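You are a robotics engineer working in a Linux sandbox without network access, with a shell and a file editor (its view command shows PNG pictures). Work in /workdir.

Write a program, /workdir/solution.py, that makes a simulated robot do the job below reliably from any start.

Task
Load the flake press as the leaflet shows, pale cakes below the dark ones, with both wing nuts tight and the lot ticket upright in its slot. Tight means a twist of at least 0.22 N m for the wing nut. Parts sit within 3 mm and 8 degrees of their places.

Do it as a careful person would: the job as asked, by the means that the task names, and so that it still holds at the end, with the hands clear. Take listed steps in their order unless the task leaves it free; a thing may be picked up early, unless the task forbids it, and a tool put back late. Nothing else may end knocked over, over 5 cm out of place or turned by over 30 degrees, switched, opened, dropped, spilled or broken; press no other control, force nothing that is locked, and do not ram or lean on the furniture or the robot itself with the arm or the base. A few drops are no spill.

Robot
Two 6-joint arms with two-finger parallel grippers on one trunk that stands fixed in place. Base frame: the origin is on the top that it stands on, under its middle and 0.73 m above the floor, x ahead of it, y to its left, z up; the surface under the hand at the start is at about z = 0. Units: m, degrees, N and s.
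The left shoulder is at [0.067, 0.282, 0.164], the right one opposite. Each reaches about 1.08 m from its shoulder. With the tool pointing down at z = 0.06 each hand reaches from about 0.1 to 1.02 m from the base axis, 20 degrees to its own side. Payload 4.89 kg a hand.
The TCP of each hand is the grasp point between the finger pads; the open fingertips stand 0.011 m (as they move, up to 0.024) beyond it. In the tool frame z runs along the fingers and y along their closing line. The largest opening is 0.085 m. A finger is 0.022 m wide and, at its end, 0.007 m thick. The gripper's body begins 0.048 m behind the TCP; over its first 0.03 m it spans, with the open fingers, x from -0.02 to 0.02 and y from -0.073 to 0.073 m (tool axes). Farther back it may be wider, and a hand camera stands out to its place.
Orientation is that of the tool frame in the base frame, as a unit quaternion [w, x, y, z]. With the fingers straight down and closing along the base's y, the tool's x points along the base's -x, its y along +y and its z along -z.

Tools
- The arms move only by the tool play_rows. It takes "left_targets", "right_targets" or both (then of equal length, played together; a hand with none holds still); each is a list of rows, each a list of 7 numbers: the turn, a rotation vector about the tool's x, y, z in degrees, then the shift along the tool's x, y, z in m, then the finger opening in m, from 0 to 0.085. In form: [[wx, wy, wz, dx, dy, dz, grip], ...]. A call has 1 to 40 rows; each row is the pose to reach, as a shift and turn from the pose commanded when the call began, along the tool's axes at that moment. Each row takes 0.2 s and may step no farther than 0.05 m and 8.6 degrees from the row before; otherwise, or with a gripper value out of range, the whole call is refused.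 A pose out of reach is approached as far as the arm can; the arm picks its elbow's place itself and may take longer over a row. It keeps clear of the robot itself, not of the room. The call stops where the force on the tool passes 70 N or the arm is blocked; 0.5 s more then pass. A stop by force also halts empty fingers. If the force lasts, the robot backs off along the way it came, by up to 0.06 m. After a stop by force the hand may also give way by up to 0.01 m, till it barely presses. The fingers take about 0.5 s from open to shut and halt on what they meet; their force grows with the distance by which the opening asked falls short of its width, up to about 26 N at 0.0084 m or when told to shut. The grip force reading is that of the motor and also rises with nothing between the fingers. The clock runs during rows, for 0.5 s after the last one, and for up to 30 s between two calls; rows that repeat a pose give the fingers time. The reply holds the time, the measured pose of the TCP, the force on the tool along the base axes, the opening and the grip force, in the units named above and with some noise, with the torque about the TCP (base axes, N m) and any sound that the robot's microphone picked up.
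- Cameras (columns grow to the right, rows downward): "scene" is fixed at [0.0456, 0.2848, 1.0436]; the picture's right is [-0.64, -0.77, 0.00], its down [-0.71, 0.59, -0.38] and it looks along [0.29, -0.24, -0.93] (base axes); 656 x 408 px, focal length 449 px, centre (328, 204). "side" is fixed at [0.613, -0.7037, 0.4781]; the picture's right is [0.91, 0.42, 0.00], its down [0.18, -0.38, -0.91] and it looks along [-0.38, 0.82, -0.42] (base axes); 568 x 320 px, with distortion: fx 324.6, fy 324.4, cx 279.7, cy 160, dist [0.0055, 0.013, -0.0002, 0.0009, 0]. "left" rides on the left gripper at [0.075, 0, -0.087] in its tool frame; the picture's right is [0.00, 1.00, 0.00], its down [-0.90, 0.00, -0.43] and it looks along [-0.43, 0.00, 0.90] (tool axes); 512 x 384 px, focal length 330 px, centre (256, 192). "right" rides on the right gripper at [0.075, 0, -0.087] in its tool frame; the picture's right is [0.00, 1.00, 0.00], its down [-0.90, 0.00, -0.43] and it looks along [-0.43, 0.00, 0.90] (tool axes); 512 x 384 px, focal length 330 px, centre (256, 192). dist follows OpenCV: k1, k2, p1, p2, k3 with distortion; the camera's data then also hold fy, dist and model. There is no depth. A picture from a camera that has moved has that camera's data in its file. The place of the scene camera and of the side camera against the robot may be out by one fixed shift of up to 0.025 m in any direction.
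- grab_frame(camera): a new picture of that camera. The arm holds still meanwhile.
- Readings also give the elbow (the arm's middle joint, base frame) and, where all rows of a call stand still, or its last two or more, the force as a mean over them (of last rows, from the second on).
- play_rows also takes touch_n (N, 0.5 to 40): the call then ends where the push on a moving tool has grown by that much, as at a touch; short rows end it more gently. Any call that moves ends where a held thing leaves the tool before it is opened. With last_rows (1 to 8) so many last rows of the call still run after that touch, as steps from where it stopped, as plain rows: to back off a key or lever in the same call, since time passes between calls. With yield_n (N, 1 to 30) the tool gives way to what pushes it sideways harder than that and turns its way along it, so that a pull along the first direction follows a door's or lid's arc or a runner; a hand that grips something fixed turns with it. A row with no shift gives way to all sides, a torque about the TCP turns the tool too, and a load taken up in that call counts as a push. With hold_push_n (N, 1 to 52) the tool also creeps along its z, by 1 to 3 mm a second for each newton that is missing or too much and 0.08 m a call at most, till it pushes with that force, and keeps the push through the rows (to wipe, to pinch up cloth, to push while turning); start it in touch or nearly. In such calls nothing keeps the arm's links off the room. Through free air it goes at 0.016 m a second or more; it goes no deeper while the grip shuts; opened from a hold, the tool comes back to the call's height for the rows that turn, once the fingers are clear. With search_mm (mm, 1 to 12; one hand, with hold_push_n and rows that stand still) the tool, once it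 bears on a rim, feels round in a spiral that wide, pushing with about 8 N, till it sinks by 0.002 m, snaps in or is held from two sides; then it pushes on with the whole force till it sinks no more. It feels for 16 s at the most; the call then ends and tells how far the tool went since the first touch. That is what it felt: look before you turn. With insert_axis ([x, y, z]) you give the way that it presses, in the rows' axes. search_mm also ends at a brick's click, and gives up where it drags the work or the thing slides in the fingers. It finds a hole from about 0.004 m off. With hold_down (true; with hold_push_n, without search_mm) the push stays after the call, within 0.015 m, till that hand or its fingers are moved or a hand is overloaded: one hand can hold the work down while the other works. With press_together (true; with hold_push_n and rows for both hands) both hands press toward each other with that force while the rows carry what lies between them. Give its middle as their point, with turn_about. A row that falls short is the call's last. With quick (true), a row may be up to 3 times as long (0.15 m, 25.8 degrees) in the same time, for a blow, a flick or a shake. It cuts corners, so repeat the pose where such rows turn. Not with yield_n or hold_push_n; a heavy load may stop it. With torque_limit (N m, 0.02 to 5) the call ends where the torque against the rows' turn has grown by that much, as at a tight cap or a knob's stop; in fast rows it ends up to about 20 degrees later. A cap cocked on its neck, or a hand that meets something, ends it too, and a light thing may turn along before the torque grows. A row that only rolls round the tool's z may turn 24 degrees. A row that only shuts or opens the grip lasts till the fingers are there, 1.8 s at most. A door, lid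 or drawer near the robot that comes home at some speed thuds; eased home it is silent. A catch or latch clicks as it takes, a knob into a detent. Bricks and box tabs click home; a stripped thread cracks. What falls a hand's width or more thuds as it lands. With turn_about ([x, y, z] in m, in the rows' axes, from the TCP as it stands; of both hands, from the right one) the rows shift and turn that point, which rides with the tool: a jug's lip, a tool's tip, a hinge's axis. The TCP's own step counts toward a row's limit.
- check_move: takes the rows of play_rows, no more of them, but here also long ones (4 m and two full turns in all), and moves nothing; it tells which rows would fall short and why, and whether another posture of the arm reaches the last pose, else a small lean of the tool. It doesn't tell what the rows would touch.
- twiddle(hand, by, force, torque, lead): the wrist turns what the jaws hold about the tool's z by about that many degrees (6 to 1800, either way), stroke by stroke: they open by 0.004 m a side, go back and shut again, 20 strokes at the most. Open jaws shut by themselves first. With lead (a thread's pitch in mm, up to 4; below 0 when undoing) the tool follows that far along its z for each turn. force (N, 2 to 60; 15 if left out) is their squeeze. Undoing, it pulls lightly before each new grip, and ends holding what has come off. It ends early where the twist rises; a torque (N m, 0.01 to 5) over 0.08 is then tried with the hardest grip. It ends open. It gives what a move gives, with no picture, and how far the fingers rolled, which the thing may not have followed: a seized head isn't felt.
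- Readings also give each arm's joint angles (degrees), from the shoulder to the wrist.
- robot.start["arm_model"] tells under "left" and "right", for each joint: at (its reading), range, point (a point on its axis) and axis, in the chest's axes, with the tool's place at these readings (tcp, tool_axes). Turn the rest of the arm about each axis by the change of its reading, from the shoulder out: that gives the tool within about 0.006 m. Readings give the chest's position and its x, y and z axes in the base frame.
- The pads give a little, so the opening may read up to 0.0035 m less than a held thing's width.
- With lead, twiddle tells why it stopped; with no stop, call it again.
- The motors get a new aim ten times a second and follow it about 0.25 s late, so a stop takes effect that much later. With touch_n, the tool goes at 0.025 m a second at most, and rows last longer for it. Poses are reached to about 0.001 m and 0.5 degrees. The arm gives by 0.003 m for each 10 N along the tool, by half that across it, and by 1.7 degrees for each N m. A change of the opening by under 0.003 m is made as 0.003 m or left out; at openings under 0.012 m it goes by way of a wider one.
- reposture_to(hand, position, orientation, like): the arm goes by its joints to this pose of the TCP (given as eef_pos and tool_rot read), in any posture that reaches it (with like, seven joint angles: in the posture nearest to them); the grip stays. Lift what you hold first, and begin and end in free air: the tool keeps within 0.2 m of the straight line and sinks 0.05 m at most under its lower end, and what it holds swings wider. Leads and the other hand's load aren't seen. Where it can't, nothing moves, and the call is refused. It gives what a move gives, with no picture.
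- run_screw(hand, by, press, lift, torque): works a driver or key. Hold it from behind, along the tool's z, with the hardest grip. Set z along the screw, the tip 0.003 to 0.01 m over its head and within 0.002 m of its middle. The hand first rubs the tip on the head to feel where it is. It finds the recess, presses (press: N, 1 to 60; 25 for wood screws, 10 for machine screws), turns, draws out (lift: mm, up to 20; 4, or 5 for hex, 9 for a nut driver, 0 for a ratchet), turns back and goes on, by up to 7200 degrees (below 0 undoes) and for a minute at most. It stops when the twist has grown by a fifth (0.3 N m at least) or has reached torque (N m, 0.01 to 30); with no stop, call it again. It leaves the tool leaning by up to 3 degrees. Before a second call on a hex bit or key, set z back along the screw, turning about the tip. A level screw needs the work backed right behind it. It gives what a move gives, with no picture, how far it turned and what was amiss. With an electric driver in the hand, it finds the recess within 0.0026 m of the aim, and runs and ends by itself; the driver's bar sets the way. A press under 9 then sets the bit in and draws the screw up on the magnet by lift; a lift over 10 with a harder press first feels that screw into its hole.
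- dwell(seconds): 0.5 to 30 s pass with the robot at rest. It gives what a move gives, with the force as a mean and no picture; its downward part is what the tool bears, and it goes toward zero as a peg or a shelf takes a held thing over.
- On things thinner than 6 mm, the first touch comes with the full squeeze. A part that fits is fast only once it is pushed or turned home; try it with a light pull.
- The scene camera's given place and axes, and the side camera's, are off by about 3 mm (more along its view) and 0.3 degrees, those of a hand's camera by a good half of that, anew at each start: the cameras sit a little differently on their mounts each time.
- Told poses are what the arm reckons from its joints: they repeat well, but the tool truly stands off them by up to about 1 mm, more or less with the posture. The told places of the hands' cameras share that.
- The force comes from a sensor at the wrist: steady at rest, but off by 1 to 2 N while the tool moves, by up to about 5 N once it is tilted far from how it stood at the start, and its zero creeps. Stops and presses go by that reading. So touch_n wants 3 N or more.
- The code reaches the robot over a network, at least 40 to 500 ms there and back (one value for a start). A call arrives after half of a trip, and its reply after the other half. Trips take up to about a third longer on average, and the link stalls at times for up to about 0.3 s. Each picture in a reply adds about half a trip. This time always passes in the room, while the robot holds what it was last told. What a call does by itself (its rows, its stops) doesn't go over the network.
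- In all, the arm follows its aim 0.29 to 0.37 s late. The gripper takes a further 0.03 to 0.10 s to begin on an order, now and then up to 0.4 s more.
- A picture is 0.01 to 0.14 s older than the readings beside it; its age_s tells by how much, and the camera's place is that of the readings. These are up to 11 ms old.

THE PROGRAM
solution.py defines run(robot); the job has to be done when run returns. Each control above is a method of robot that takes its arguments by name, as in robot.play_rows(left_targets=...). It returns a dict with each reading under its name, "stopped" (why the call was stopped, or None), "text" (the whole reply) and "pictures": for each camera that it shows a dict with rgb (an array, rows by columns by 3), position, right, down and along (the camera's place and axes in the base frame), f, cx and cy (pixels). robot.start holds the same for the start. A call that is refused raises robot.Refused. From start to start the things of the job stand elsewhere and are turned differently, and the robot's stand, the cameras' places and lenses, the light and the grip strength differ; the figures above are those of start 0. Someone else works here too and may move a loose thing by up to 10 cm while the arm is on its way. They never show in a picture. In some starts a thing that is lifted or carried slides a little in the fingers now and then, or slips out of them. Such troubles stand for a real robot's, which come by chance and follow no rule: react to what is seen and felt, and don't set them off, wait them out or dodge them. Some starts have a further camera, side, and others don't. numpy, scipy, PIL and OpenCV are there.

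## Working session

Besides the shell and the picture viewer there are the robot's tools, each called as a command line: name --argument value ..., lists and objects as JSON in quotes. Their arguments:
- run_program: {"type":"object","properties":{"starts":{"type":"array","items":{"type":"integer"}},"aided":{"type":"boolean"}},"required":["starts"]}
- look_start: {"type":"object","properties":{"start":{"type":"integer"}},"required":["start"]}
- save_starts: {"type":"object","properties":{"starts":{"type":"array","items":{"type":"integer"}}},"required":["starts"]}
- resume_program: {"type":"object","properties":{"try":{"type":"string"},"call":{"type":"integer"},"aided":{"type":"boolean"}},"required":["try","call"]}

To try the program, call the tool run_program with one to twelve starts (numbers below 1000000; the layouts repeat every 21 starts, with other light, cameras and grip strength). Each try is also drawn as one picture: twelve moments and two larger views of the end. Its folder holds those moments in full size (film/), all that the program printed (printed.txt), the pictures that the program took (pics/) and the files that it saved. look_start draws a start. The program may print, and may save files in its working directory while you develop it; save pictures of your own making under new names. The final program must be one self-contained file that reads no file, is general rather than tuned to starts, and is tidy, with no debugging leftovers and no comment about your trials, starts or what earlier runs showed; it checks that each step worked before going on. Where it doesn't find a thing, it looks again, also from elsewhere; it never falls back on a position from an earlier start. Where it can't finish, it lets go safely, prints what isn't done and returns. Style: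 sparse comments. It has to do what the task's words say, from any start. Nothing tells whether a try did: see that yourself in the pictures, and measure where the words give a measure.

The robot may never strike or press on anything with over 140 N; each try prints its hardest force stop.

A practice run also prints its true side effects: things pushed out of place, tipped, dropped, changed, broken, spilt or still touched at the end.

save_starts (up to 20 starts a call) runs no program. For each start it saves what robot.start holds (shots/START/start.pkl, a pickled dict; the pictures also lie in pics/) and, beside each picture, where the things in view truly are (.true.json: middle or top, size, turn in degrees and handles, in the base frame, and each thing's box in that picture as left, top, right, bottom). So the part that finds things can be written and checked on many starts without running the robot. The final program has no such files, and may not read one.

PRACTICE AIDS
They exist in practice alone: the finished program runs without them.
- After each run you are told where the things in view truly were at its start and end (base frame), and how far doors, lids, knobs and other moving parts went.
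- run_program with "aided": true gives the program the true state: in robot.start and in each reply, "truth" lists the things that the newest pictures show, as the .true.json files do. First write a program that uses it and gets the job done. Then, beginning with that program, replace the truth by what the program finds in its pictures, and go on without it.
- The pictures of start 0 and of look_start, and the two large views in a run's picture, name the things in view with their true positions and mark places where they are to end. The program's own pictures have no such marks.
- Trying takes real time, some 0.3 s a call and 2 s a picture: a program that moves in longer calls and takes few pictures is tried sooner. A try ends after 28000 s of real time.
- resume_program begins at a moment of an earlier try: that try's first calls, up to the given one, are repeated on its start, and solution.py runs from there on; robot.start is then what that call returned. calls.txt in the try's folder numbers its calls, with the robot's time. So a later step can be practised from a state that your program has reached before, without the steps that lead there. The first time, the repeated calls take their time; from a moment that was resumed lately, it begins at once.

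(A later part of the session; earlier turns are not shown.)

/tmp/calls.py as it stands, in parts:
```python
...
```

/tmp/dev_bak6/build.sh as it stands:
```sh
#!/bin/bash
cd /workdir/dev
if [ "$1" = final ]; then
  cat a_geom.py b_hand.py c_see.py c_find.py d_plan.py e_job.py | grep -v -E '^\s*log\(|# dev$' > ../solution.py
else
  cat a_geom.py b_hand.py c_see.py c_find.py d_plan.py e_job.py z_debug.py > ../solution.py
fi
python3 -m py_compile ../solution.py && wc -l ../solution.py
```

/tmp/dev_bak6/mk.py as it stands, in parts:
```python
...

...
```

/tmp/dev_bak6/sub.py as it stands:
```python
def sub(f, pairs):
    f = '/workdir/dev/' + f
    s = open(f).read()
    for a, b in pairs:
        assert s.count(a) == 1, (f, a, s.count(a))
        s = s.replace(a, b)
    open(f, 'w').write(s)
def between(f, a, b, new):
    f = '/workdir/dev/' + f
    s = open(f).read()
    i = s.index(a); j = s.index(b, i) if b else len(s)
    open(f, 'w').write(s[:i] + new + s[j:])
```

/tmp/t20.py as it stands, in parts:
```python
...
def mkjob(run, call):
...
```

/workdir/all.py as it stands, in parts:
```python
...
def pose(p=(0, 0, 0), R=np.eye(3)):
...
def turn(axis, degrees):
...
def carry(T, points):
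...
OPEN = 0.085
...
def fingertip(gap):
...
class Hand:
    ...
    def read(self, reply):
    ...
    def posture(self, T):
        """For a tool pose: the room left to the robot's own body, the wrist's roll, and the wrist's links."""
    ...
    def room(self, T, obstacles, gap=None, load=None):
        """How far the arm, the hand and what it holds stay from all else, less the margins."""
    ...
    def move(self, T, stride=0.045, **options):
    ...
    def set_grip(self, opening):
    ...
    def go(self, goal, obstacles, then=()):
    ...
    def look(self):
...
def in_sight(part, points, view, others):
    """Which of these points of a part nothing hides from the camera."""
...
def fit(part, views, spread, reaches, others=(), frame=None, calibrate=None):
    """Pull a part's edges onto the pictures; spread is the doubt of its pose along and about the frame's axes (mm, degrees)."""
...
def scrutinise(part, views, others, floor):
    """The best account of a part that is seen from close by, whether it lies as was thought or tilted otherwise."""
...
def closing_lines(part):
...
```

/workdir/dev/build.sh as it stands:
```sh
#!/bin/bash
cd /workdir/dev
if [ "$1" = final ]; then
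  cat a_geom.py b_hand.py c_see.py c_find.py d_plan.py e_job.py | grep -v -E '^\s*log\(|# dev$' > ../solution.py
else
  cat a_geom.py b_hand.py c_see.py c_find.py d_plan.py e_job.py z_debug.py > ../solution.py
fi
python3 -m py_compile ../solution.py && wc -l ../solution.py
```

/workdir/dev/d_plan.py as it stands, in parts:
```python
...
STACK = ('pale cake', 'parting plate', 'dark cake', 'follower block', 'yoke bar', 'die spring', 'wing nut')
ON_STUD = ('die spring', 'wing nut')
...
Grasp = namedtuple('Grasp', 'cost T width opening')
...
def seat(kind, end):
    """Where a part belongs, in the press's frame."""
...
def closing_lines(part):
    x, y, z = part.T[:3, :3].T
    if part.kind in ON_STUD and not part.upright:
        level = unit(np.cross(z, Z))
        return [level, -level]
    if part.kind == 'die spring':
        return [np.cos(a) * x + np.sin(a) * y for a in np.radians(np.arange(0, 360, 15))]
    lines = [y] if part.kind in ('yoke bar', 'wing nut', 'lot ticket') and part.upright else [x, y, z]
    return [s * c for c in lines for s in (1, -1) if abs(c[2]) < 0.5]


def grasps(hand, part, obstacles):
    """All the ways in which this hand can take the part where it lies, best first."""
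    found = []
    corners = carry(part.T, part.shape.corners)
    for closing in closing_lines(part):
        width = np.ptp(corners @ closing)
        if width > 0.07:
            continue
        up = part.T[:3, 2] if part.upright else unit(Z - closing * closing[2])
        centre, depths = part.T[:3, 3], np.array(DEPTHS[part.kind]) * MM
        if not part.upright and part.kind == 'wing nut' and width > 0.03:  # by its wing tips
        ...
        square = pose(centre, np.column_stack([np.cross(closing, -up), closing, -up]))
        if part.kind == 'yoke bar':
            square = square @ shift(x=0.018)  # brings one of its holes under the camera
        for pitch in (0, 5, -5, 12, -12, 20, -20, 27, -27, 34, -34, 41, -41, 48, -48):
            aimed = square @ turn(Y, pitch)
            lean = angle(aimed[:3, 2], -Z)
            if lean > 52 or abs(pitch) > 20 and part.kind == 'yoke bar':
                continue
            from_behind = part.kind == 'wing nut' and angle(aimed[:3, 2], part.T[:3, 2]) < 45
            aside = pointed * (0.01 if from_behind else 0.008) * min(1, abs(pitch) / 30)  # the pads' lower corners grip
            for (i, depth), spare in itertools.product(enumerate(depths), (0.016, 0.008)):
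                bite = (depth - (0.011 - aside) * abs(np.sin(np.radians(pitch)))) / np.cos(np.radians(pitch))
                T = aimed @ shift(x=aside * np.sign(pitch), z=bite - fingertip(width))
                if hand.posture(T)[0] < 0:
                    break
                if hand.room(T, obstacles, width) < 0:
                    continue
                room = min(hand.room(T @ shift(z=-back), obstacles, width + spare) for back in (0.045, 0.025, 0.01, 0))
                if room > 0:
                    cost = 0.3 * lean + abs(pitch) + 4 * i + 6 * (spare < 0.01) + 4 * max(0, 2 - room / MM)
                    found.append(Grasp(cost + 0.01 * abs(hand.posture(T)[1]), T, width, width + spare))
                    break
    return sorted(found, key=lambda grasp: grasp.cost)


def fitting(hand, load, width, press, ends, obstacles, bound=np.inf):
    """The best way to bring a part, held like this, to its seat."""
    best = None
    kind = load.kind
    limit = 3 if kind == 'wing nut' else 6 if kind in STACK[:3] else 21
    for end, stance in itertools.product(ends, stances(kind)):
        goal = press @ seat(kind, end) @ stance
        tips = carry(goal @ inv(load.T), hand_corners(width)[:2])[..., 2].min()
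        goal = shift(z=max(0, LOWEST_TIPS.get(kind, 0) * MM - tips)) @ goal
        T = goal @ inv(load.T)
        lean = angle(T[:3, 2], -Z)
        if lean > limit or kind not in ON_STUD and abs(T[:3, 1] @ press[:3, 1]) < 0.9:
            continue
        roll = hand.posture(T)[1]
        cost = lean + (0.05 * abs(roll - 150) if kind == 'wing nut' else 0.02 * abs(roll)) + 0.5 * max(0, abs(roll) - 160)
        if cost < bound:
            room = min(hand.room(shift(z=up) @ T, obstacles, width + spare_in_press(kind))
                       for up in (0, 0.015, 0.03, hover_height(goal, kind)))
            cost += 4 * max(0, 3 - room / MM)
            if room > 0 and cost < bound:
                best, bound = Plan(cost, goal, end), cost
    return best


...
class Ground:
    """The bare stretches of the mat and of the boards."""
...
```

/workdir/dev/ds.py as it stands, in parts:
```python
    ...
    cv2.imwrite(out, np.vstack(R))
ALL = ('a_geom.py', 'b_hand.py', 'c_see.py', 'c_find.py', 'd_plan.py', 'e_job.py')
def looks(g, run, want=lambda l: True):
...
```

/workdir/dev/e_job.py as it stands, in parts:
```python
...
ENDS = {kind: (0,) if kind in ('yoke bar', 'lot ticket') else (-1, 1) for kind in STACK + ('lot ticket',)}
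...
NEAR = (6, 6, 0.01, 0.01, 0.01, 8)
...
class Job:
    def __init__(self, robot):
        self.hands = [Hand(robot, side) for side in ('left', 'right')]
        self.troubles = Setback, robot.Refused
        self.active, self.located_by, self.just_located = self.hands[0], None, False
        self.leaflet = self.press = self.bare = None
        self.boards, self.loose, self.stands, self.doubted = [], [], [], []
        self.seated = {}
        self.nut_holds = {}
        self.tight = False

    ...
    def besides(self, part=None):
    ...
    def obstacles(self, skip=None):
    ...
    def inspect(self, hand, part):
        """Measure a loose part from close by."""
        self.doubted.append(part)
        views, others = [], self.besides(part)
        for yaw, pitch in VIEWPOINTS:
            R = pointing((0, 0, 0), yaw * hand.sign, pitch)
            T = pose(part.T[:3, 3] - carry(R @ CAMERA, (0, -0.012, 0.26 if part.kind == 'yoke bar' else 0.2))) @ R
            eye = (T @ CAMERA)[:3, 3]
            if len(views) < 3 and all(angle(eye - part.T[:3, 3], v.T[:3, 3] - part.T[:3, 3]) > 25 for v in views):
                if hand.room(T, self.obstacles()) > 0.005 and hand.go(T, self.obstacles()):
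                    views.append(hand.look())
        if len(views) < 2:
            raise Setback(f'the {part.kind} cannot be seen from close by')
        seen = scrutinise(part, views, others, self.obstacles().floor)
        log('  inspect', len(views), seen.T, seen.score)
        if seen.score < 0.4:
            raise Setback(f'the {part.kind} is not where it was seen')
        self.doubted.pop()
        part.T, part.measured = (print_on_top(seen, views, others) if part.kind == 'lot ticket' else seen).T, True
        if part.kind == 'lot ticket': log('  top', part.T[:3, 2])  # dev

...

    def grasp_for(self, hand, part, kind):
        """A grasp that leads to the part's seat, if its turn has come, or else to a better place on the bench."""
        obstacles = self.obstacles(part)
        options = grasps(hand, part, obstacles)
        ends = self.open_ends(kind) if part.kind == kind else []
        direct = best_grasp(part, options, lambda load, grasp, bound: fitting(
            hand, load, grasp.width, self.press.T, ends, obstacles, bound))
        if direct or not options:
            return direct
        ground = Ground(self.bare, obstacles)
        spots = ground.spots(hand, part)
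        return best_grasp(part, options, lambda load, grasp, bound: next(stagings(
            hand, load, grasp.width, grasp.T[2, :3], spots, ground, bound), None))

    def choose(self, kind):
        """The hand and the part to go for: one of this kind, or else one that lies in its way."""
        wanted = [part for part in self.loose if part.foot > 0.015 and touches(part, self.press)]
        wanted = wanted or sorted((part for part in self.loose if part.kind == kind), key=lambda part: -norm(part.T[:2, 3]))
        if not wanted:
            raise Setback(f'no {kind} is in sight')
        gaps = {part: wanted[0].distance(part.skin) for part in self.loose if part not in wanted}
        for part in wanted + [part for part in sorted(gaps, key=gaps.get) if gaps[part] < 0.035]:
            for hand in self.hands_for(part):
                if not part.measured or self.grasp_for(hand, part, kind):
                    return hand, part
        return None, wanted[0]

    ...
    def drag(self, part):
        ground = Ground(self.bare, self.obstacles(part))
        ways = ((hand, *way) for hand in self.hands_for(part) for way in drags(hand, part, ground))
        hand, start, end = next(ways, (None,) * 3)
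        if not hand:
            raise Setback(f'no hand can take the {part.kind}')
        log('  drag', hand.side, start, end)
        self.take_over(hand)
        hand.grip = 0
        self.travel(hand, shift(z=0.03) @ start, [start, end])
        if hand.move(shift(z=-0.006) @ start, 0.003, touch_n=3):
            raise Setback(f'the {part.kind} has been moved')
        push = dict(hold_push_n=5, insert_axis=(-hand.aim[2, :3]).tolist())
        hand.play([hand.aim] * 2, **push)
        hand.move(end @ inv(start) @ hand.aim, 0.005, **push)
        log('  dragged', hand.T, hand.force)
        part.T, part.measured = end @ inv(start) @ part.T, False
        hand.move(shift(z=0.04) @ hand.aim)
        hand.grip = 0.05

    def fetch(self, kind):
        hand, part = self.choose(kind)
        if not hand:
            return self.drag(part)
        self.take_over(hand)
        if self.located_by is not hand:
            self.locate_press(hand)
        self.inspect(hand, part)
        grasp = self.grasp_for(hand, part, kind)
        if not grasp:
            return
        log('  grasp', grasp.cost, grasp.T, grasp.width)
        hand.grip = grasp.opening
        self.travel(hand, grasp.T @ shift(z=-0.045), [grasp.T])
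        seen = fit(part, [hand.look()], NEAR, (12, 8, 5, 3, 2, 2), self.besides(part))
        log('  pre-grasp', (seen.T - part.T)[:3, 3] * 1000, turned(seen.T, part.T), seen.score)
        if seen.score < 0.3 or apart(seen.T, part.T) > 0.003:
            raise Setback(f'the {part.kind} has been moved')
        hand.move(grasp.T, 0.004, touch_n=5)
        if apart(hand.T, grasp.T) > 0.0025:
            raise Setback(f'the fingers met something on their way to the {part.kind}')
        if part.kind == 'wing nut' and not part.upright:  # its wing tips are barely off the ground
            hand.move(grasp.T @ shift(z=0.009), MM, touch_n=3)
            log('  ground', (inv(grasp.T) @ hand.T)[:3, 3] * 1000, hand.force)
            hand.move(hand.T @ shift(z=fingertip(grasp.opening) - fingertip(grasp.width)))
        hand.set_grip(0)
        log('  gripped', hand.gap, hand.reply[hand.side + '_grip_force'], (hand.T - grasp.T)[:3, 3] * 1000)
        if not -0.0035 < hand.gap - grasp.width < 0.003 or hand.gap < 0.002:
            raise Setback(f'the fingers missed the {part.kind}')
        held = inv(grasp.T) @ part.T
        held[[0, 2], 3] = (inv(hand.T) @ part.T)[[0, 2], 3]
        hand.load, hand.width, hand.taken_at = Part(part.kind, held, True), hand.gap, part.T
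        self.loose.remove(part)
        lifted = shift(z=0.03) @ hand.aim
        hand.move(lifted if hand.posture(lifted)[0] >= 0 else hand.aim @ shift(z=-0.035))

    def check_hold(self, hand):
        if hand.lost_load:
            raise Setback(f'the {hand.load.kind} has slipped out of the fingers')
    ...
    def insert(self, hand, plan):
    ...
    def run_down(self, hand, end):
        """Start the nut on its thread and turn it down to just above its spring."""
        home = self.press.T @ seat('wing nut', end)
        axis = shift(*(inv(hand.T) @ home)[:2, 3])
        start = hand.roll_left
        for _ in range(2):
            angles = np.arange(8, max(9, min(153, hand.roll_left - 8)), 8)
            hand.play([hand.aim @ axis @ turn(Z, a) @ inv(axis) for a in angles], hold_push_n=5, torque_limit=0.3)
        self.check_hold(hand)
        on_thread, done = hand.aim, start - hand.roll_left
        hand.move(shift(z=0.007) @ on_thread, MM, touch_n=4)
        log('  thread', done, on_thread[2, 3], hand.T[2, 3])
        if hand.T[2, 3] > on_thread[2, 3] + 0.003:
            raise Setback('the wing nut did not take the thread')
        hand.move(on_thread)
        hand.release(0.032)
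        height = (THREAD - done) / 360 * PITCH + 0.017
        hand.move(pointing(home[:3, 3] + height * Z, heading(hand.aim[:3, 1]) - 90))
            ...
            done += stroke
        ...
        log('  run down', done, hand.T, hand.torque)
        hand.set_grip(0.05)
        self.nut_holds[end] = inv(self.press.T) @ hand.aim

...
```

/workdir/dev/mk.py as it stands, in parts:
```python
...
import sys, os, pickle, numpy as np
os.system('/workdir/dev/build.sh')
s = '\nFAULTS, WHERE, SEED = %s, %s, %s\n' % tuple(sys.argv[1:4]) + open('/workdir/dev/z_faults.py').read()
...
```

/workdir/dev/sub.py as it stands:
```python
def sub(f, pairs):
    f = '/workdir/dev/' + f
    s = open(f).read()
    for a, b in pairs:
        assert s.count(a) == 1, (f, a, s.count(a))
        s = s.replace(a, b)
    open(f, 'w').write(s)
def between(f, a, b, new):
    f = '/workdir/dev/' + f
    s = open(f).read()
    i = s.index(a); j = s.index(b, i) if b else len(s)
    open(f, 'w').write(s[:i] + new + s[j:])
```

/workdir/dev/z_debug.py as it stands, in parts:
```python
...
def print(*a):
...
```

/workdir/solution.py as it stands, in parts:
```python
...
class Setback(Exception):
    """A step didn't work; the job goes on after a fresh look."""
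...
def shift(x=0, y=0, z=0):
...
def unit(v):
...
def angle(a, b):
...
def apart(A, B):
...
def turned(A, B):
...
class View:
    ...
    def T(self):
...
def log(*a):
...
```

View /tmp/m.png

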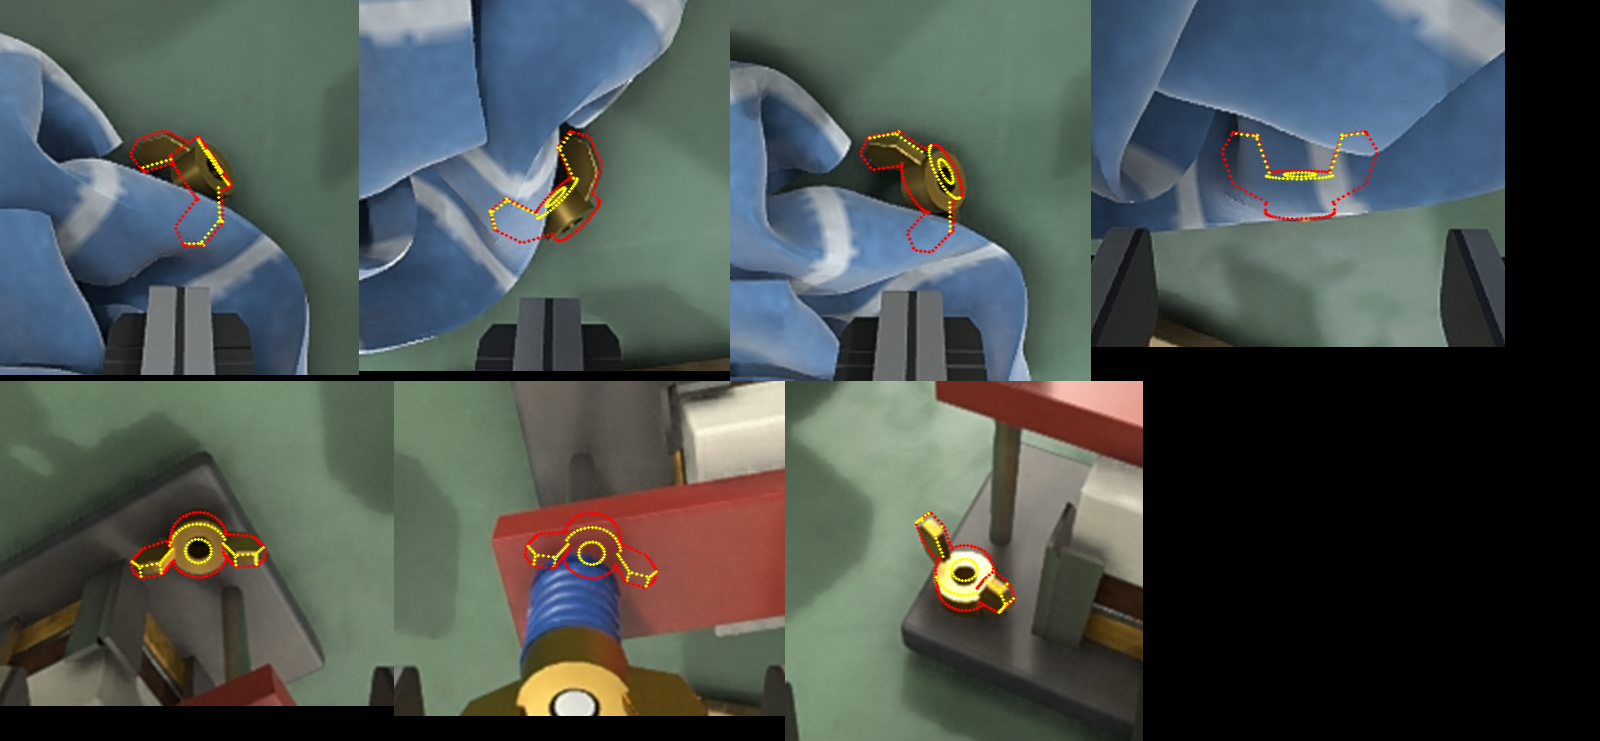

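```bash
cd /workdir/dev && python3 - <<'E'
import sys; sys.path.insert(0,'/workdir/dev')
from sub import *
sub('d_plan.py', [
("""    if part.kind in ON_STUD and not part.upright:
        level = unit(np.cross(z, Z))
        return [level, -level]
    if part.kind == 'die spring':
        return [np.cos(a) * x + np.sin(a) * y for a in np.radians(np.arange(0, 360, 15))]
    lines = [y] if part.kind in ('yoke bar', 'wing nut', 'lot ticket') and part.upright else [x, y, z]
""", """    if part.kind in ON_STUD and not part.upright:
        lines = [unit(np.cross(z, Z))] + [z] * (part.kind == 'die spring')
    elif part.kind == 'die spring':
        lines = [np.cos(a) * x + np.sin(a) * y for a in np.radians(np.arange(0, 180, 15))]
    else:
        lines = [y] if part.kind == 'lot ticket' and part.upright else [x, y, z]
"""),
("""            from_behind = part.kind == 'wing nut' and angle(aimed[:3, 2], part.T[:3, 2]) < 45
""", """            from_behind = part.kind == 'wing nut' and angle(aimed[:3, 2], part.T[:3, 2]) < 45
"""),
("""    limit = 3 if kind == 'wing nut' else 6 if kind in STACK[:3] else 21
""", """    if kind == 'wing nut' and width > 0.03:
        return None
    limit = 3 if kind == 'wing nut' else 6 if kind in STACK[:3] else 21
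"""),
("""def grasps(hand, part, obstacles):
    \"\"\"All the ways in which this hand can take the part where it lies, best first.\"\"\"
""", """def grasps(hand, part, obstacles, failed):
    \"\"\"All the ways in which this hand can take the part where it lies, best first; those like a failed one come late.\"\"\"
"""),
("""                    found.append(Grasp(""", """                    cost += 60 * sum(turned(T, other) < 20 for other in failed)
                    found.append(Grasp("""),
])
sub('e_job.py', [
("self.doubted = [], [], [], []", "self.doubted, self.failures = [], [], [], [], []"),
("""    def grasp_for(self, hand, part, kind):""", """    def failed_at(self, part):
        \"\"\"The tool poses of earlier tries at this part where it lies now.\"\"\"
        return [T for place, T in self.failures if apart(place, part.T) < 0.006]

    def grasp_for(self, hand, part, kind):"""),
("grasps(hand, part, obstacles)", "grasps(hand, part, obstacles, self.failed_at(part))"),
("""                if not part.measured or self.grasp_for(hand, part, kind):""",
 """                if not part.measured or len(self.failed_at(part)) % 3 < 2 and self.grasp_for(hand, part, kind):"""),
("""        ground = Ground(self.bare, self.obstacles(part))
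        ways =""", """        self.failures.append((part.T, np.eye(4)))
        ground = Ground(self.bare, self.obstacles(part))
        ways ="""),
("""        grasp = self.grasp_for(hand, part, kind)
        if not grasp:
            return
""", """        grasp = len(self.failed_at(part)) % 3 < 2 and self.grasp_for(hand, part, kind)
        if not grasp:
            return
        self.failures.append((part.T, grasp.T))
"""),
("""else hand.aim @ shift(z=-0.035))
""", """else hand.aim @ shift(z=-0.035))
        self.check_hold(hand)
        self.failures.pop()
"""),
])
# fold the give-up rule into grasp_for
sub('e_job.py', [
("len(self.failed_at(part)) % 3 < 2 and self.grasp_for(hand, part, kind):", "self.grasp_for(hand, part, kind):"),
("grasp = len(self.failed_at(part)) % 3 < 2 and self.grasp_for", "grasp = self.grasp_for"),
("""        obstacles = self.obstacles(part)
        options = grasps(hand, part, obstacles, self.failed_at(part))
""", """        obstacles = self.obstacles(part)
        failed = [T for place, T in self.failures if apart(place, part.T) < 0.006]
        if len(failed) % 3 == 2:
            return None  # it is time to shift it some other way
        options = grasps(hand, part, obstacles, failed)
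"""),
("""    def failed_at(self, part):
        \"\"\"The tool poses of earlier tries at this part where it lies now.\"\"\"
        return [T for place, T in self.failures if apart(place, part.T) < 0.006]

""", ""),
])
E
python3 mk.py "{'none':0}" "(0.3,1.0)" 1 033_start137 730; cat >> ../solution.py <<'E'

Job.run_down = lambda *a: sys.exit(0)
import sys
def _stop(*a): raise Setback('TEST END')
Job.insert = lambda self, *a: (log('!! AT INSERT'), self.seated.update({(k, e): seat(k, e) for k in ENDS for e in ENDS[k]}), setattr(self, 'tight', True), setattr(self, 'withdraw', lambda: 0))
E
cp ../solution.py /tmp/s137.py; tail -4 ../solution.py > /tmp/hook.py; sed -i '/^Job.run_down = lambda/d;/^import sys$/d;/^def _stop/d' /tmp/hook.py; cat /tmp/hook.py | cut -c1-80
```

```text
1706 ../solution.py
Job.insert = lambda self, *a: (log('!! AT INSERT'), self.seated.update({(k, e): 
```

resume_program --try "033_start137" --call 730

```text
start 137: the program ran to its end; ended at 1976 s after 254 calls; force stops 0; side effects: none; picture: runs/034_start137/film.png
truly, at the start (base frame, m): press bed middle [0.273, -0.006, 0.065], turned -160.0 degrees; pale leaf cake middle [0.202, 0.296, 0.019], turned -33.0 degrees; dark leaf cake middle [0.315, 0.3, 0.019], turned -95.0 degrees; parting plate middle [0.319, -0.183, 0.023], turned -93.0 degrees; follower block middle [0.397, 0.3, 0.025], turned -90.0 degrees; die spring middle [0.427, 0.127, 0.024], turned -127.0 degrees; pale leaf cake middle [0.203, 0.135, 0.019], turned -67.0 degrees; dark leaf cake middle [0.285, 0.21, 0.019], turned 88.0 degrees; parting plate middle [0.314, -0.268, 0.023], turned -93.0 degrees; follower block middle [0.393, 0.187, 0.025], turned -67.0 degrees; die spring middle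 [0.333, 0.153, 0.024], turned -31.0 degrees; yoke bar middle [0.403, -0.253, 0.017], turned -93.0 degrees; lot ticket middle [0.314, -0.333, 0.036], turned 177.0 degrees; wing nut middle [0.24, -0.184, 0.022], turned 87.0 degrees; wing nut middle [0.229, -0.26, 0.022], turned 73.0 degrees; filter flannel middle [0.425, -0.503, 0.02], its own corners [[0.413, -0.508, 0.001], [0.348, -0.59, 0.01], [0.378, -0.591, 0.041], [0.548, -0.441, 0.001]], 26% lying open
truly, at the end (base frame, m): press bed middle [0.273, -0.006, 0.065], turned -160.0 degrees; pale leaf cake middle [0.238, -0.018, 0.026], turned 20.0 degrees; dark leaf cake middle [0.307, 0.005, 0.047], turned -70.0 degrees; parting plate middle [0.239, -0.018, 0.036], turned -70.0 degrees; follower block middle [0.307, 0.005, 0.069], turned -70.0 degrees; die spring middle [0.356, 0.024, 0.108], turned -154.0 degrees; pale leaf cake middle [0.306, 0.006, 0.026], turned -160.0 degrees; dark leaf cake middle [0.239, -0.019, 0.047], turned 110.0 degrees; parting plate middle [0.306, 0.006, 0.036], turned -160.0 degrees; follower block middle [0.239, -0.019, 0.069], turned -70.0 degrees; die spring middle [0.189, -0.037, 0.108], turned -60.0 degrees; yoke bar middle [0.273, -0.006, 0.089], turned -160.0 degrees; lot ticket middle [0.314, -0.333, 0.036], turned 177.0 degrees; wing nut middle [0.189, -0.036, 0.132], turned 19.0 degrees; wing nut middle [0.196, -0.06, 0.029], turned 177.0 degrees; filter flannel middle [0.425, -0.503, 0.02], its own corners [[0.413, -0.508, 0.001], [0.348, -0.59, 0.01], [0.378, -0.591, 0.041], [0.548, -0.441, 0.001]], 26% lying open
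[29] Setback: the wing nut cannot be seen from close by.
[75] Setback: no hand can take the wing nut.
[133] Setback: no hand can take the wing nut.
[191] Setback: no hand can take the wing nut.
[249] Setback: no hand can take the wing nut.
[254] Not done: 1 x wing nut not in place, 1 x lot ticket not in place, wing nuts not tight
```

```bash
cd /workdir/dev; /tmp/lg 034_start137 0 400 150 | grep -E 'inspect|grasp [0-9].*yaw|ground|gripped|!!|staging|drag' | head -30;  python3 mk.py "{'none':0}" "(0.3,1.0)" 1 033_start129 732; cat /tmp/hook.py >> ../solution.py
```

```text
[29] !! Setback: the wing nut cannot be seen from close by.
[75]   inspect 3 <[195.6, -59.5, 27.6] yaw 177.2 tilt 1.0> 0.617
[75] !! Setback: no hand can take the wing nut.
[133]   inspect 3 <[195.6, -59.7, 28.3] yaw -2.8 tilt 1.3> 0.645
[133] !! Setback: no hand can take the wing nut.
[191]   inspect 3 <[195.3, -59.9, 28.6] yaw 176.7 tilt 1.7> 0.6319
[191] !! Setback: no hand can take the wing nut.
[249]   inspect 3 <[195.7, -59.8, 28.1] yaw 177.3 tilt 1.4> 0.6435
[249] !! Setback: no hand can take the wing nut.
[254] !! Not done: 1 x wing nut not in place, 1 x lot ticket not in place, wing nuts not tight
1706 ../solution.py
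```

resume_program --try "033_start129" --call 732

```text
start 129: the program ran to its end; ended at 1775 s after 162 calls; force stops 0; side effects: wj nut0 is still touched; picture: runs/035_start129/film.png
truly, at the start (base frame, m): press bed middle [0.275, -0.016, 0.065], turned 157.0 degrees; pale leaf cake middle [0.205, 0.318, 0.019], turned -15.0 degrees; dark leaf cake middle [0.315, 0.3, 0.019], turned -95.0 degrees; parting plate middle [0.312, -0.185, 0.023], turned -90.0 degrees; follower block middle [0.397, 0.3, 0.025], turned -90.0 degrees; die spring middle [0.326, 0.152, 0.024], turned 75.0 degrees; pale leaf cake middle [0.202, 0.164, 0.019], turned 135.0 degrees; dark leaf cake middle [0.315, 0.215, 0.019], turned -85.0 degrees; parting plate middle [0.312, -0.27, 0.023], turned -90.0 degrees; follower block middle [0.397, 0.215, 0.025], turned -90.0 degrees; die spring middle [0.217, 0.231, 0.024], turned 151.0 degrees; yoke bar middle [0.4, -0.25, 0.017], turned -90.0 degrees; lot ticket middle [0.315, -0.335, 0.036], turned 180.0 degrees; wing nut middle [0.233, -0.19, 0.022], turned 90.0 degrees; wing nut middle [0.237, -0.322, 0.022], turned -39.0 degrees; flake press leaflet middle [0.594, 0.049, 0.133], turned -85.0 degrees
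truly, at the end (base frame, m): press bed middle [0.275, -0.016, 0.065], turned 157.0 degrees; pale leaf cake middle [0.242, -0.001, 0.026], turned -23.0 degrees; dark leaf cake middle [0.308, -0.031, 0.047], turned -113.0 degrees; parting plate middle [0.242, -0.003, 0.036], turned -113.0 degrees; follower block middle [0.242, -0.003, 0.069], turned 157.0 degrees; die spring middle [0.193, 0.019, 0.108], turned 43.0 degrees; pale leaf cake middle [0.309, -0.03, 0.026], turned -23.0 degrees; dark leaf cake middle [0.241, -0.002, 0.047], turned -113.0 degrees; parting plate middle [0.31, -0.031, 0.036], turned 122.0 degrees; follower block middle [0.309, -0.031, 0.069], turned -113.0 degrees; die spring middle [0.357, -0.051, 0.108], turned 134.0 degrees; yoke bar middle [0.274, -0.017, 0.089], turned 157.0 degrees; lot ticket middle [0.315, -0.335, 0.036], turned 180.0 degrees; wing nut middle [0.356, -0.052, 0.16], turned -169.0 degrees; wing nut middle [0.383, -0.443, 0.007], turned -147.0 degrees; fittings board middle [0.315, -0.25, 0.012], turned -90.0 degrees
[37] Setback: the wing nut has been moved.
[86] Setback: the wing nut has been moved.
[162] The press is loaded.
```

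```bash
cd /workdir/dev; /tmp/lg 035_start129 0 400 150 | grep -E 'inspect|grasp [0-9].*yaw|ground|gripped|!!|staging|drag' | head -30
```

```text
[34]   inspect 3 <[383.4, -443.7, 7.3] yaw 32.6 tilt 122.5> 0.5528
[34]   grasp 73.26 <[386.7, -448.9, 25.3] yaw -57.3 tilt 168.0> 0.04001
[37] !! Setback: the wing nut has been moved.
[83]   inspect 3 <[383.3, -443.9, 7.4] yaw 33.0 tilt 123.0> 0.5637
[83]   grasp 82.7 <[388.6, -452.1, 25.8] yaw -57.1 tilt 146.0> 0.04002
[86] !! Setback: the wing nut has been moved.
[144]   inspect 3 <[383.4, -443.7, 7.3] yaw 32.8 tilt 122.7> 0.5579
[153]   inspect 3 <[232.9, -190.9, 21.5] yaw 89.8 tilt 0.0> 0.826
[153]   grasp 1.813 <[232.9, -190.9, 36.9] yaw -90.2 tilt 180.0> 0.018
[158]   gripped 0.018 29.6 [-0.0, 0.2, 0.2]
[162] !! AT INSERT
[162] !! The press is loaded.
```

```bash
cd /workdir/dev; cat > /tmp/t34.py <<'E'
exec(open('/tmp/t20.py').read().split("if __name__")[0])
job,l=mkjob('034_start137',76)
part=[p for p in job.loose if p.kind=='wing nut'][0]
obs=job.obstacles(part)
print(part.T.round(3))
for hand in job.hands:
    print(hand.side,len(grasps(hand,part,obs,[])))
    for closing in closing_lines(part):
        width=np.ptp(carry(part.T,part.shape.corners)@closing)
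        sq=pose(part.T[:3,3],np.column_stack([np.cross(closing,-Z),closing,-Z]))
        print(closing.round(1),[(p,round(1000*hand.posture(T)[0]),round(1000*hand.room(T,obs,width)),round(1000*hand.room(T,obs,width+.008))) for p in (-48,-34,-20,20,34,48) for T in [sq@turn(Y,p)@shift(x=.008*np.sign(p),z=.004-fingertip(width))]])
E
python3 /tmp/t34.py
```

```text
[[-0.999 -0.049  0.004  0.196]
 [ 0.048 -0.999 -0.017 -0.06 ]
 [ 0.004 -0.017  1.     0.028]
 [ 0.     0.     0.     1.   ]]
left 0
[-1.  0.  0.] [(-48, -32, -32, -32), (-34, 13, -4, -4), (-20, 25, -4, -4), (20, 39, -20, -20), (34, 35, -11, -11), (48, 34, -18, -17)]
[ 1. -0. -0.] [(-48, 34, -18, -17), (-34, 35, -11, -11), (-20, 39, -20, -20), (20, 25, -4, -4), (34, 13, -4, -4), (48, -32, -32, -32)]
[-0. -1. -0.] [(-48, 58, -19, -19), (-34, 63, -10, -11), (-20, 79, -9, -9), (20, -37, -37, -37), (34, -70, -70, -70), (48, -74, -74, -74)]
[0. 1. 0.] [(-48, -74, -74, -74), (-34, -70, -70, -70), (-20, -37, -37, -37), (20, 79, -9, -9), (34, 63, -10, -11), (48, 58, -19, -19)]
right 0
[-1.  0.  0.] [(-48, -1000, -1000, -1000), (-34, -1000, -1000, -1000), (-20, 47, -4, -4), (20, 37, -20, -20), (34, 35, -11, -11), (48, 32, -18, -17)]
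[ 1. -0. -0.] [(-48, 32, -18, -17), (-34, 35, -11, -11), (-20, 37, -20, -20), (20, 47, -4, -4), (34, -1000, -1000, -1000), (48, -1000, -1000, -1000)]
[-0. -1. -0.] [(-48, 101, -19, -19), (-34, 98, -10, -11), (-20, 94, -9, -9), (20, 6, -17, -17), (34, -43, -43, -43), (48, -69, -69, -69)]
[0. 1. 0.] [(-48, -69, -69, -69), (-34, -43, -43, -43), (-20, 4, -17, -17), (20, 81, -9, -9), (34, 98, -10, -11), (48, 101, -19, -19)]
```

```bash
cd /workdir; /tmp/lg 027_start136 120 200 150 | grep -v -E 'survey|=='; python3 /tmp/calls.py 027_start136 144 160 | grep -v -E 'check_move|grab' | cut -c1-140
```

```text
[121]   inspect 3 <[210.3, 155.0, 19.0] yaw 49.6 tilt 0.0> 0.8576
[121]   grasp 2.759 <[210.3, 155.0, 35.1] yaw 139.6 tilt 180.0> 0.05
[124]   pre-grasp [0.2, 0.0, -0.0] 0.2066 0.7004
[126]   gripped 0.0501 41.5 [0.1, -0.0, 0.6]
[130]   TRUE hold pale leaf cake [-0.3, 0.4, 0.2] tilt 0
[130]   press check 0.4633
[130]   hold [0.1, -0.6, -0.0] [-1.0, 0.0, 1.8] (1.606 1.627) 1.365
[133]   lowered 0.5015 41.61 [-0.5, -0.7, -0.5] [0.3, 0.5]
[136]   seated? pale cake -1 [0.7, 0.4, -0.5] 1.335 0.4935
[147] press right 3 <[287.6, -28.4, -0.0] yaw 18.8 tilt 0.0> 0.7174 [0.3, 1.0, 0.2, -0.1, 0.0, -0.0]
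[156]   inspect 3 <[191.6, -37.7, 42.6] yaw 164.2 tilt 89.9> 0.6345
[156]   grasp 225.2 <[188.1, -36.7, 59.8] yaw -15.8 tilt 168.0> 0.016
[159]   pre-grasp [-0.4, 0.8, 0.0] 0.438 0
[159] !! Setback: the pale cake has been moved.
[185] press left 3 <[291.6, -12.3, 0.0] yaw 11.1 tilt 0.0> 0.7701 [1.2, 0.9, -0.5, -0.1, 0.0, -0.0]
[185]   seated? pale cake 1 [0.3, 0.7, 1.0] 1.667 0
[194]   inspect 3 <[197.4, 71.2, 8.0] yaw -32.6 tilt 0.0> 0.8674
[194]   grasp 4.568 <[197.4, 71.2, 24.1] yaw 57.4 tilt 180.0> 0.05
[197]   pre-grasp [0.2, 0.6, -0.0] 0.06769 0.7083
[199]   gripped 0.0501 42.5 [0.5, -0.3, 0.6]
145 r 15 {} [287.1 -29.  189.8] yaw -50 lean 0 gap 85.1 [0.2, -0.3, -0.4] [0.05, 0.01, -0.04] 
148 r 19 {} [233.5 -38.8 133.6] yaw 180 lean 25 gap 85.1 [0.9, -0.6, 0.7] [0.08, 0.06, -0.04] 
151 r 13 {} [189.9 -48.  142.6] yaw -100 lean 5 gap 85.1 [1.3, 0.2, -0.9] [0.0, 0.15, -0.02] 
154 r 13 {} [182.9 -38.6 142.3] yaw -180 lean 5 gap 85.1 [0.5, -0.5, 0.1] [0.08, 0.05, -0.04] 
157 r 23 {} [181.1 -33.5 112.7] yaw -17 lean 12 gap 32.5 [4.6, -4.8, 20.7] [1.02, -0.17, -0.27] 
159 r 2 {} [181.1 -33.4 112.3] yaw -17 lean 12 gap 40.9 [0.8, -0.1, 0.0] [0.0, 0.11, -0.05] 
```

```bash
cd /workdir/dev && python3 - <<'E'
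import sys; sys.path.insert(0,'/workdir/dev')
from sub import *
sub('e_job.py', [
("""                if hand.room(T, self.obstacles()) > 0.005 and hand.go(T, self.obstacles()):""",
 """                if all(hand.room(T, obstacles, gap) > 0.005 for gap in (0, 0.04, OPEN)) and hand.go(T, obstacles):"""),
("views, others = [], self.besides(part)\n", "views, others, obstacles = [], self.besides(part), self.obstacles()\n"),
("scrutinise(part, views, others, self.obstacles().floor)", "scrutinise(part, views, others, obstacles.floor)"),
("        hand.grip = 0\n", "        hand.set_grip(0)\n"),
("""        hand.move(shift(z=0.04) @ hand.aim)
        hand.grip = 0.05
""", """        hand.move(shift(z=0.04) @ hand.aim)
"""),
("        hand.grip = grasp.opening\n", "        hand.set_grip(grasp.opening)\n"),
("        hand.grip = 0.05\n        self.travel", "        hand.set_grip(0.05)\n        self.travel"),
("""        seen = fit(part, [hand.look()], NEAR, (12, 8, 5, 3, 2, 2), self.besides(part))
""", """        view, others = hand.look(), self.besides(part)
        seen = fit(part, [view], NEAR, (12, 8, 5, 3, 2, 2), others)
"""),
("""        if seen.score < 0.3 or apart(seen.T, part.T) > 0.003:
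""", """        if in_sight(part, part.shape.skin, view, others).mean() > 0.05 and (seen.score < 0.3 or apart(seen.T, part.T) > 0.003):
"""),
])
E
./build.sh
```

```text
1706 ../solution.py
```

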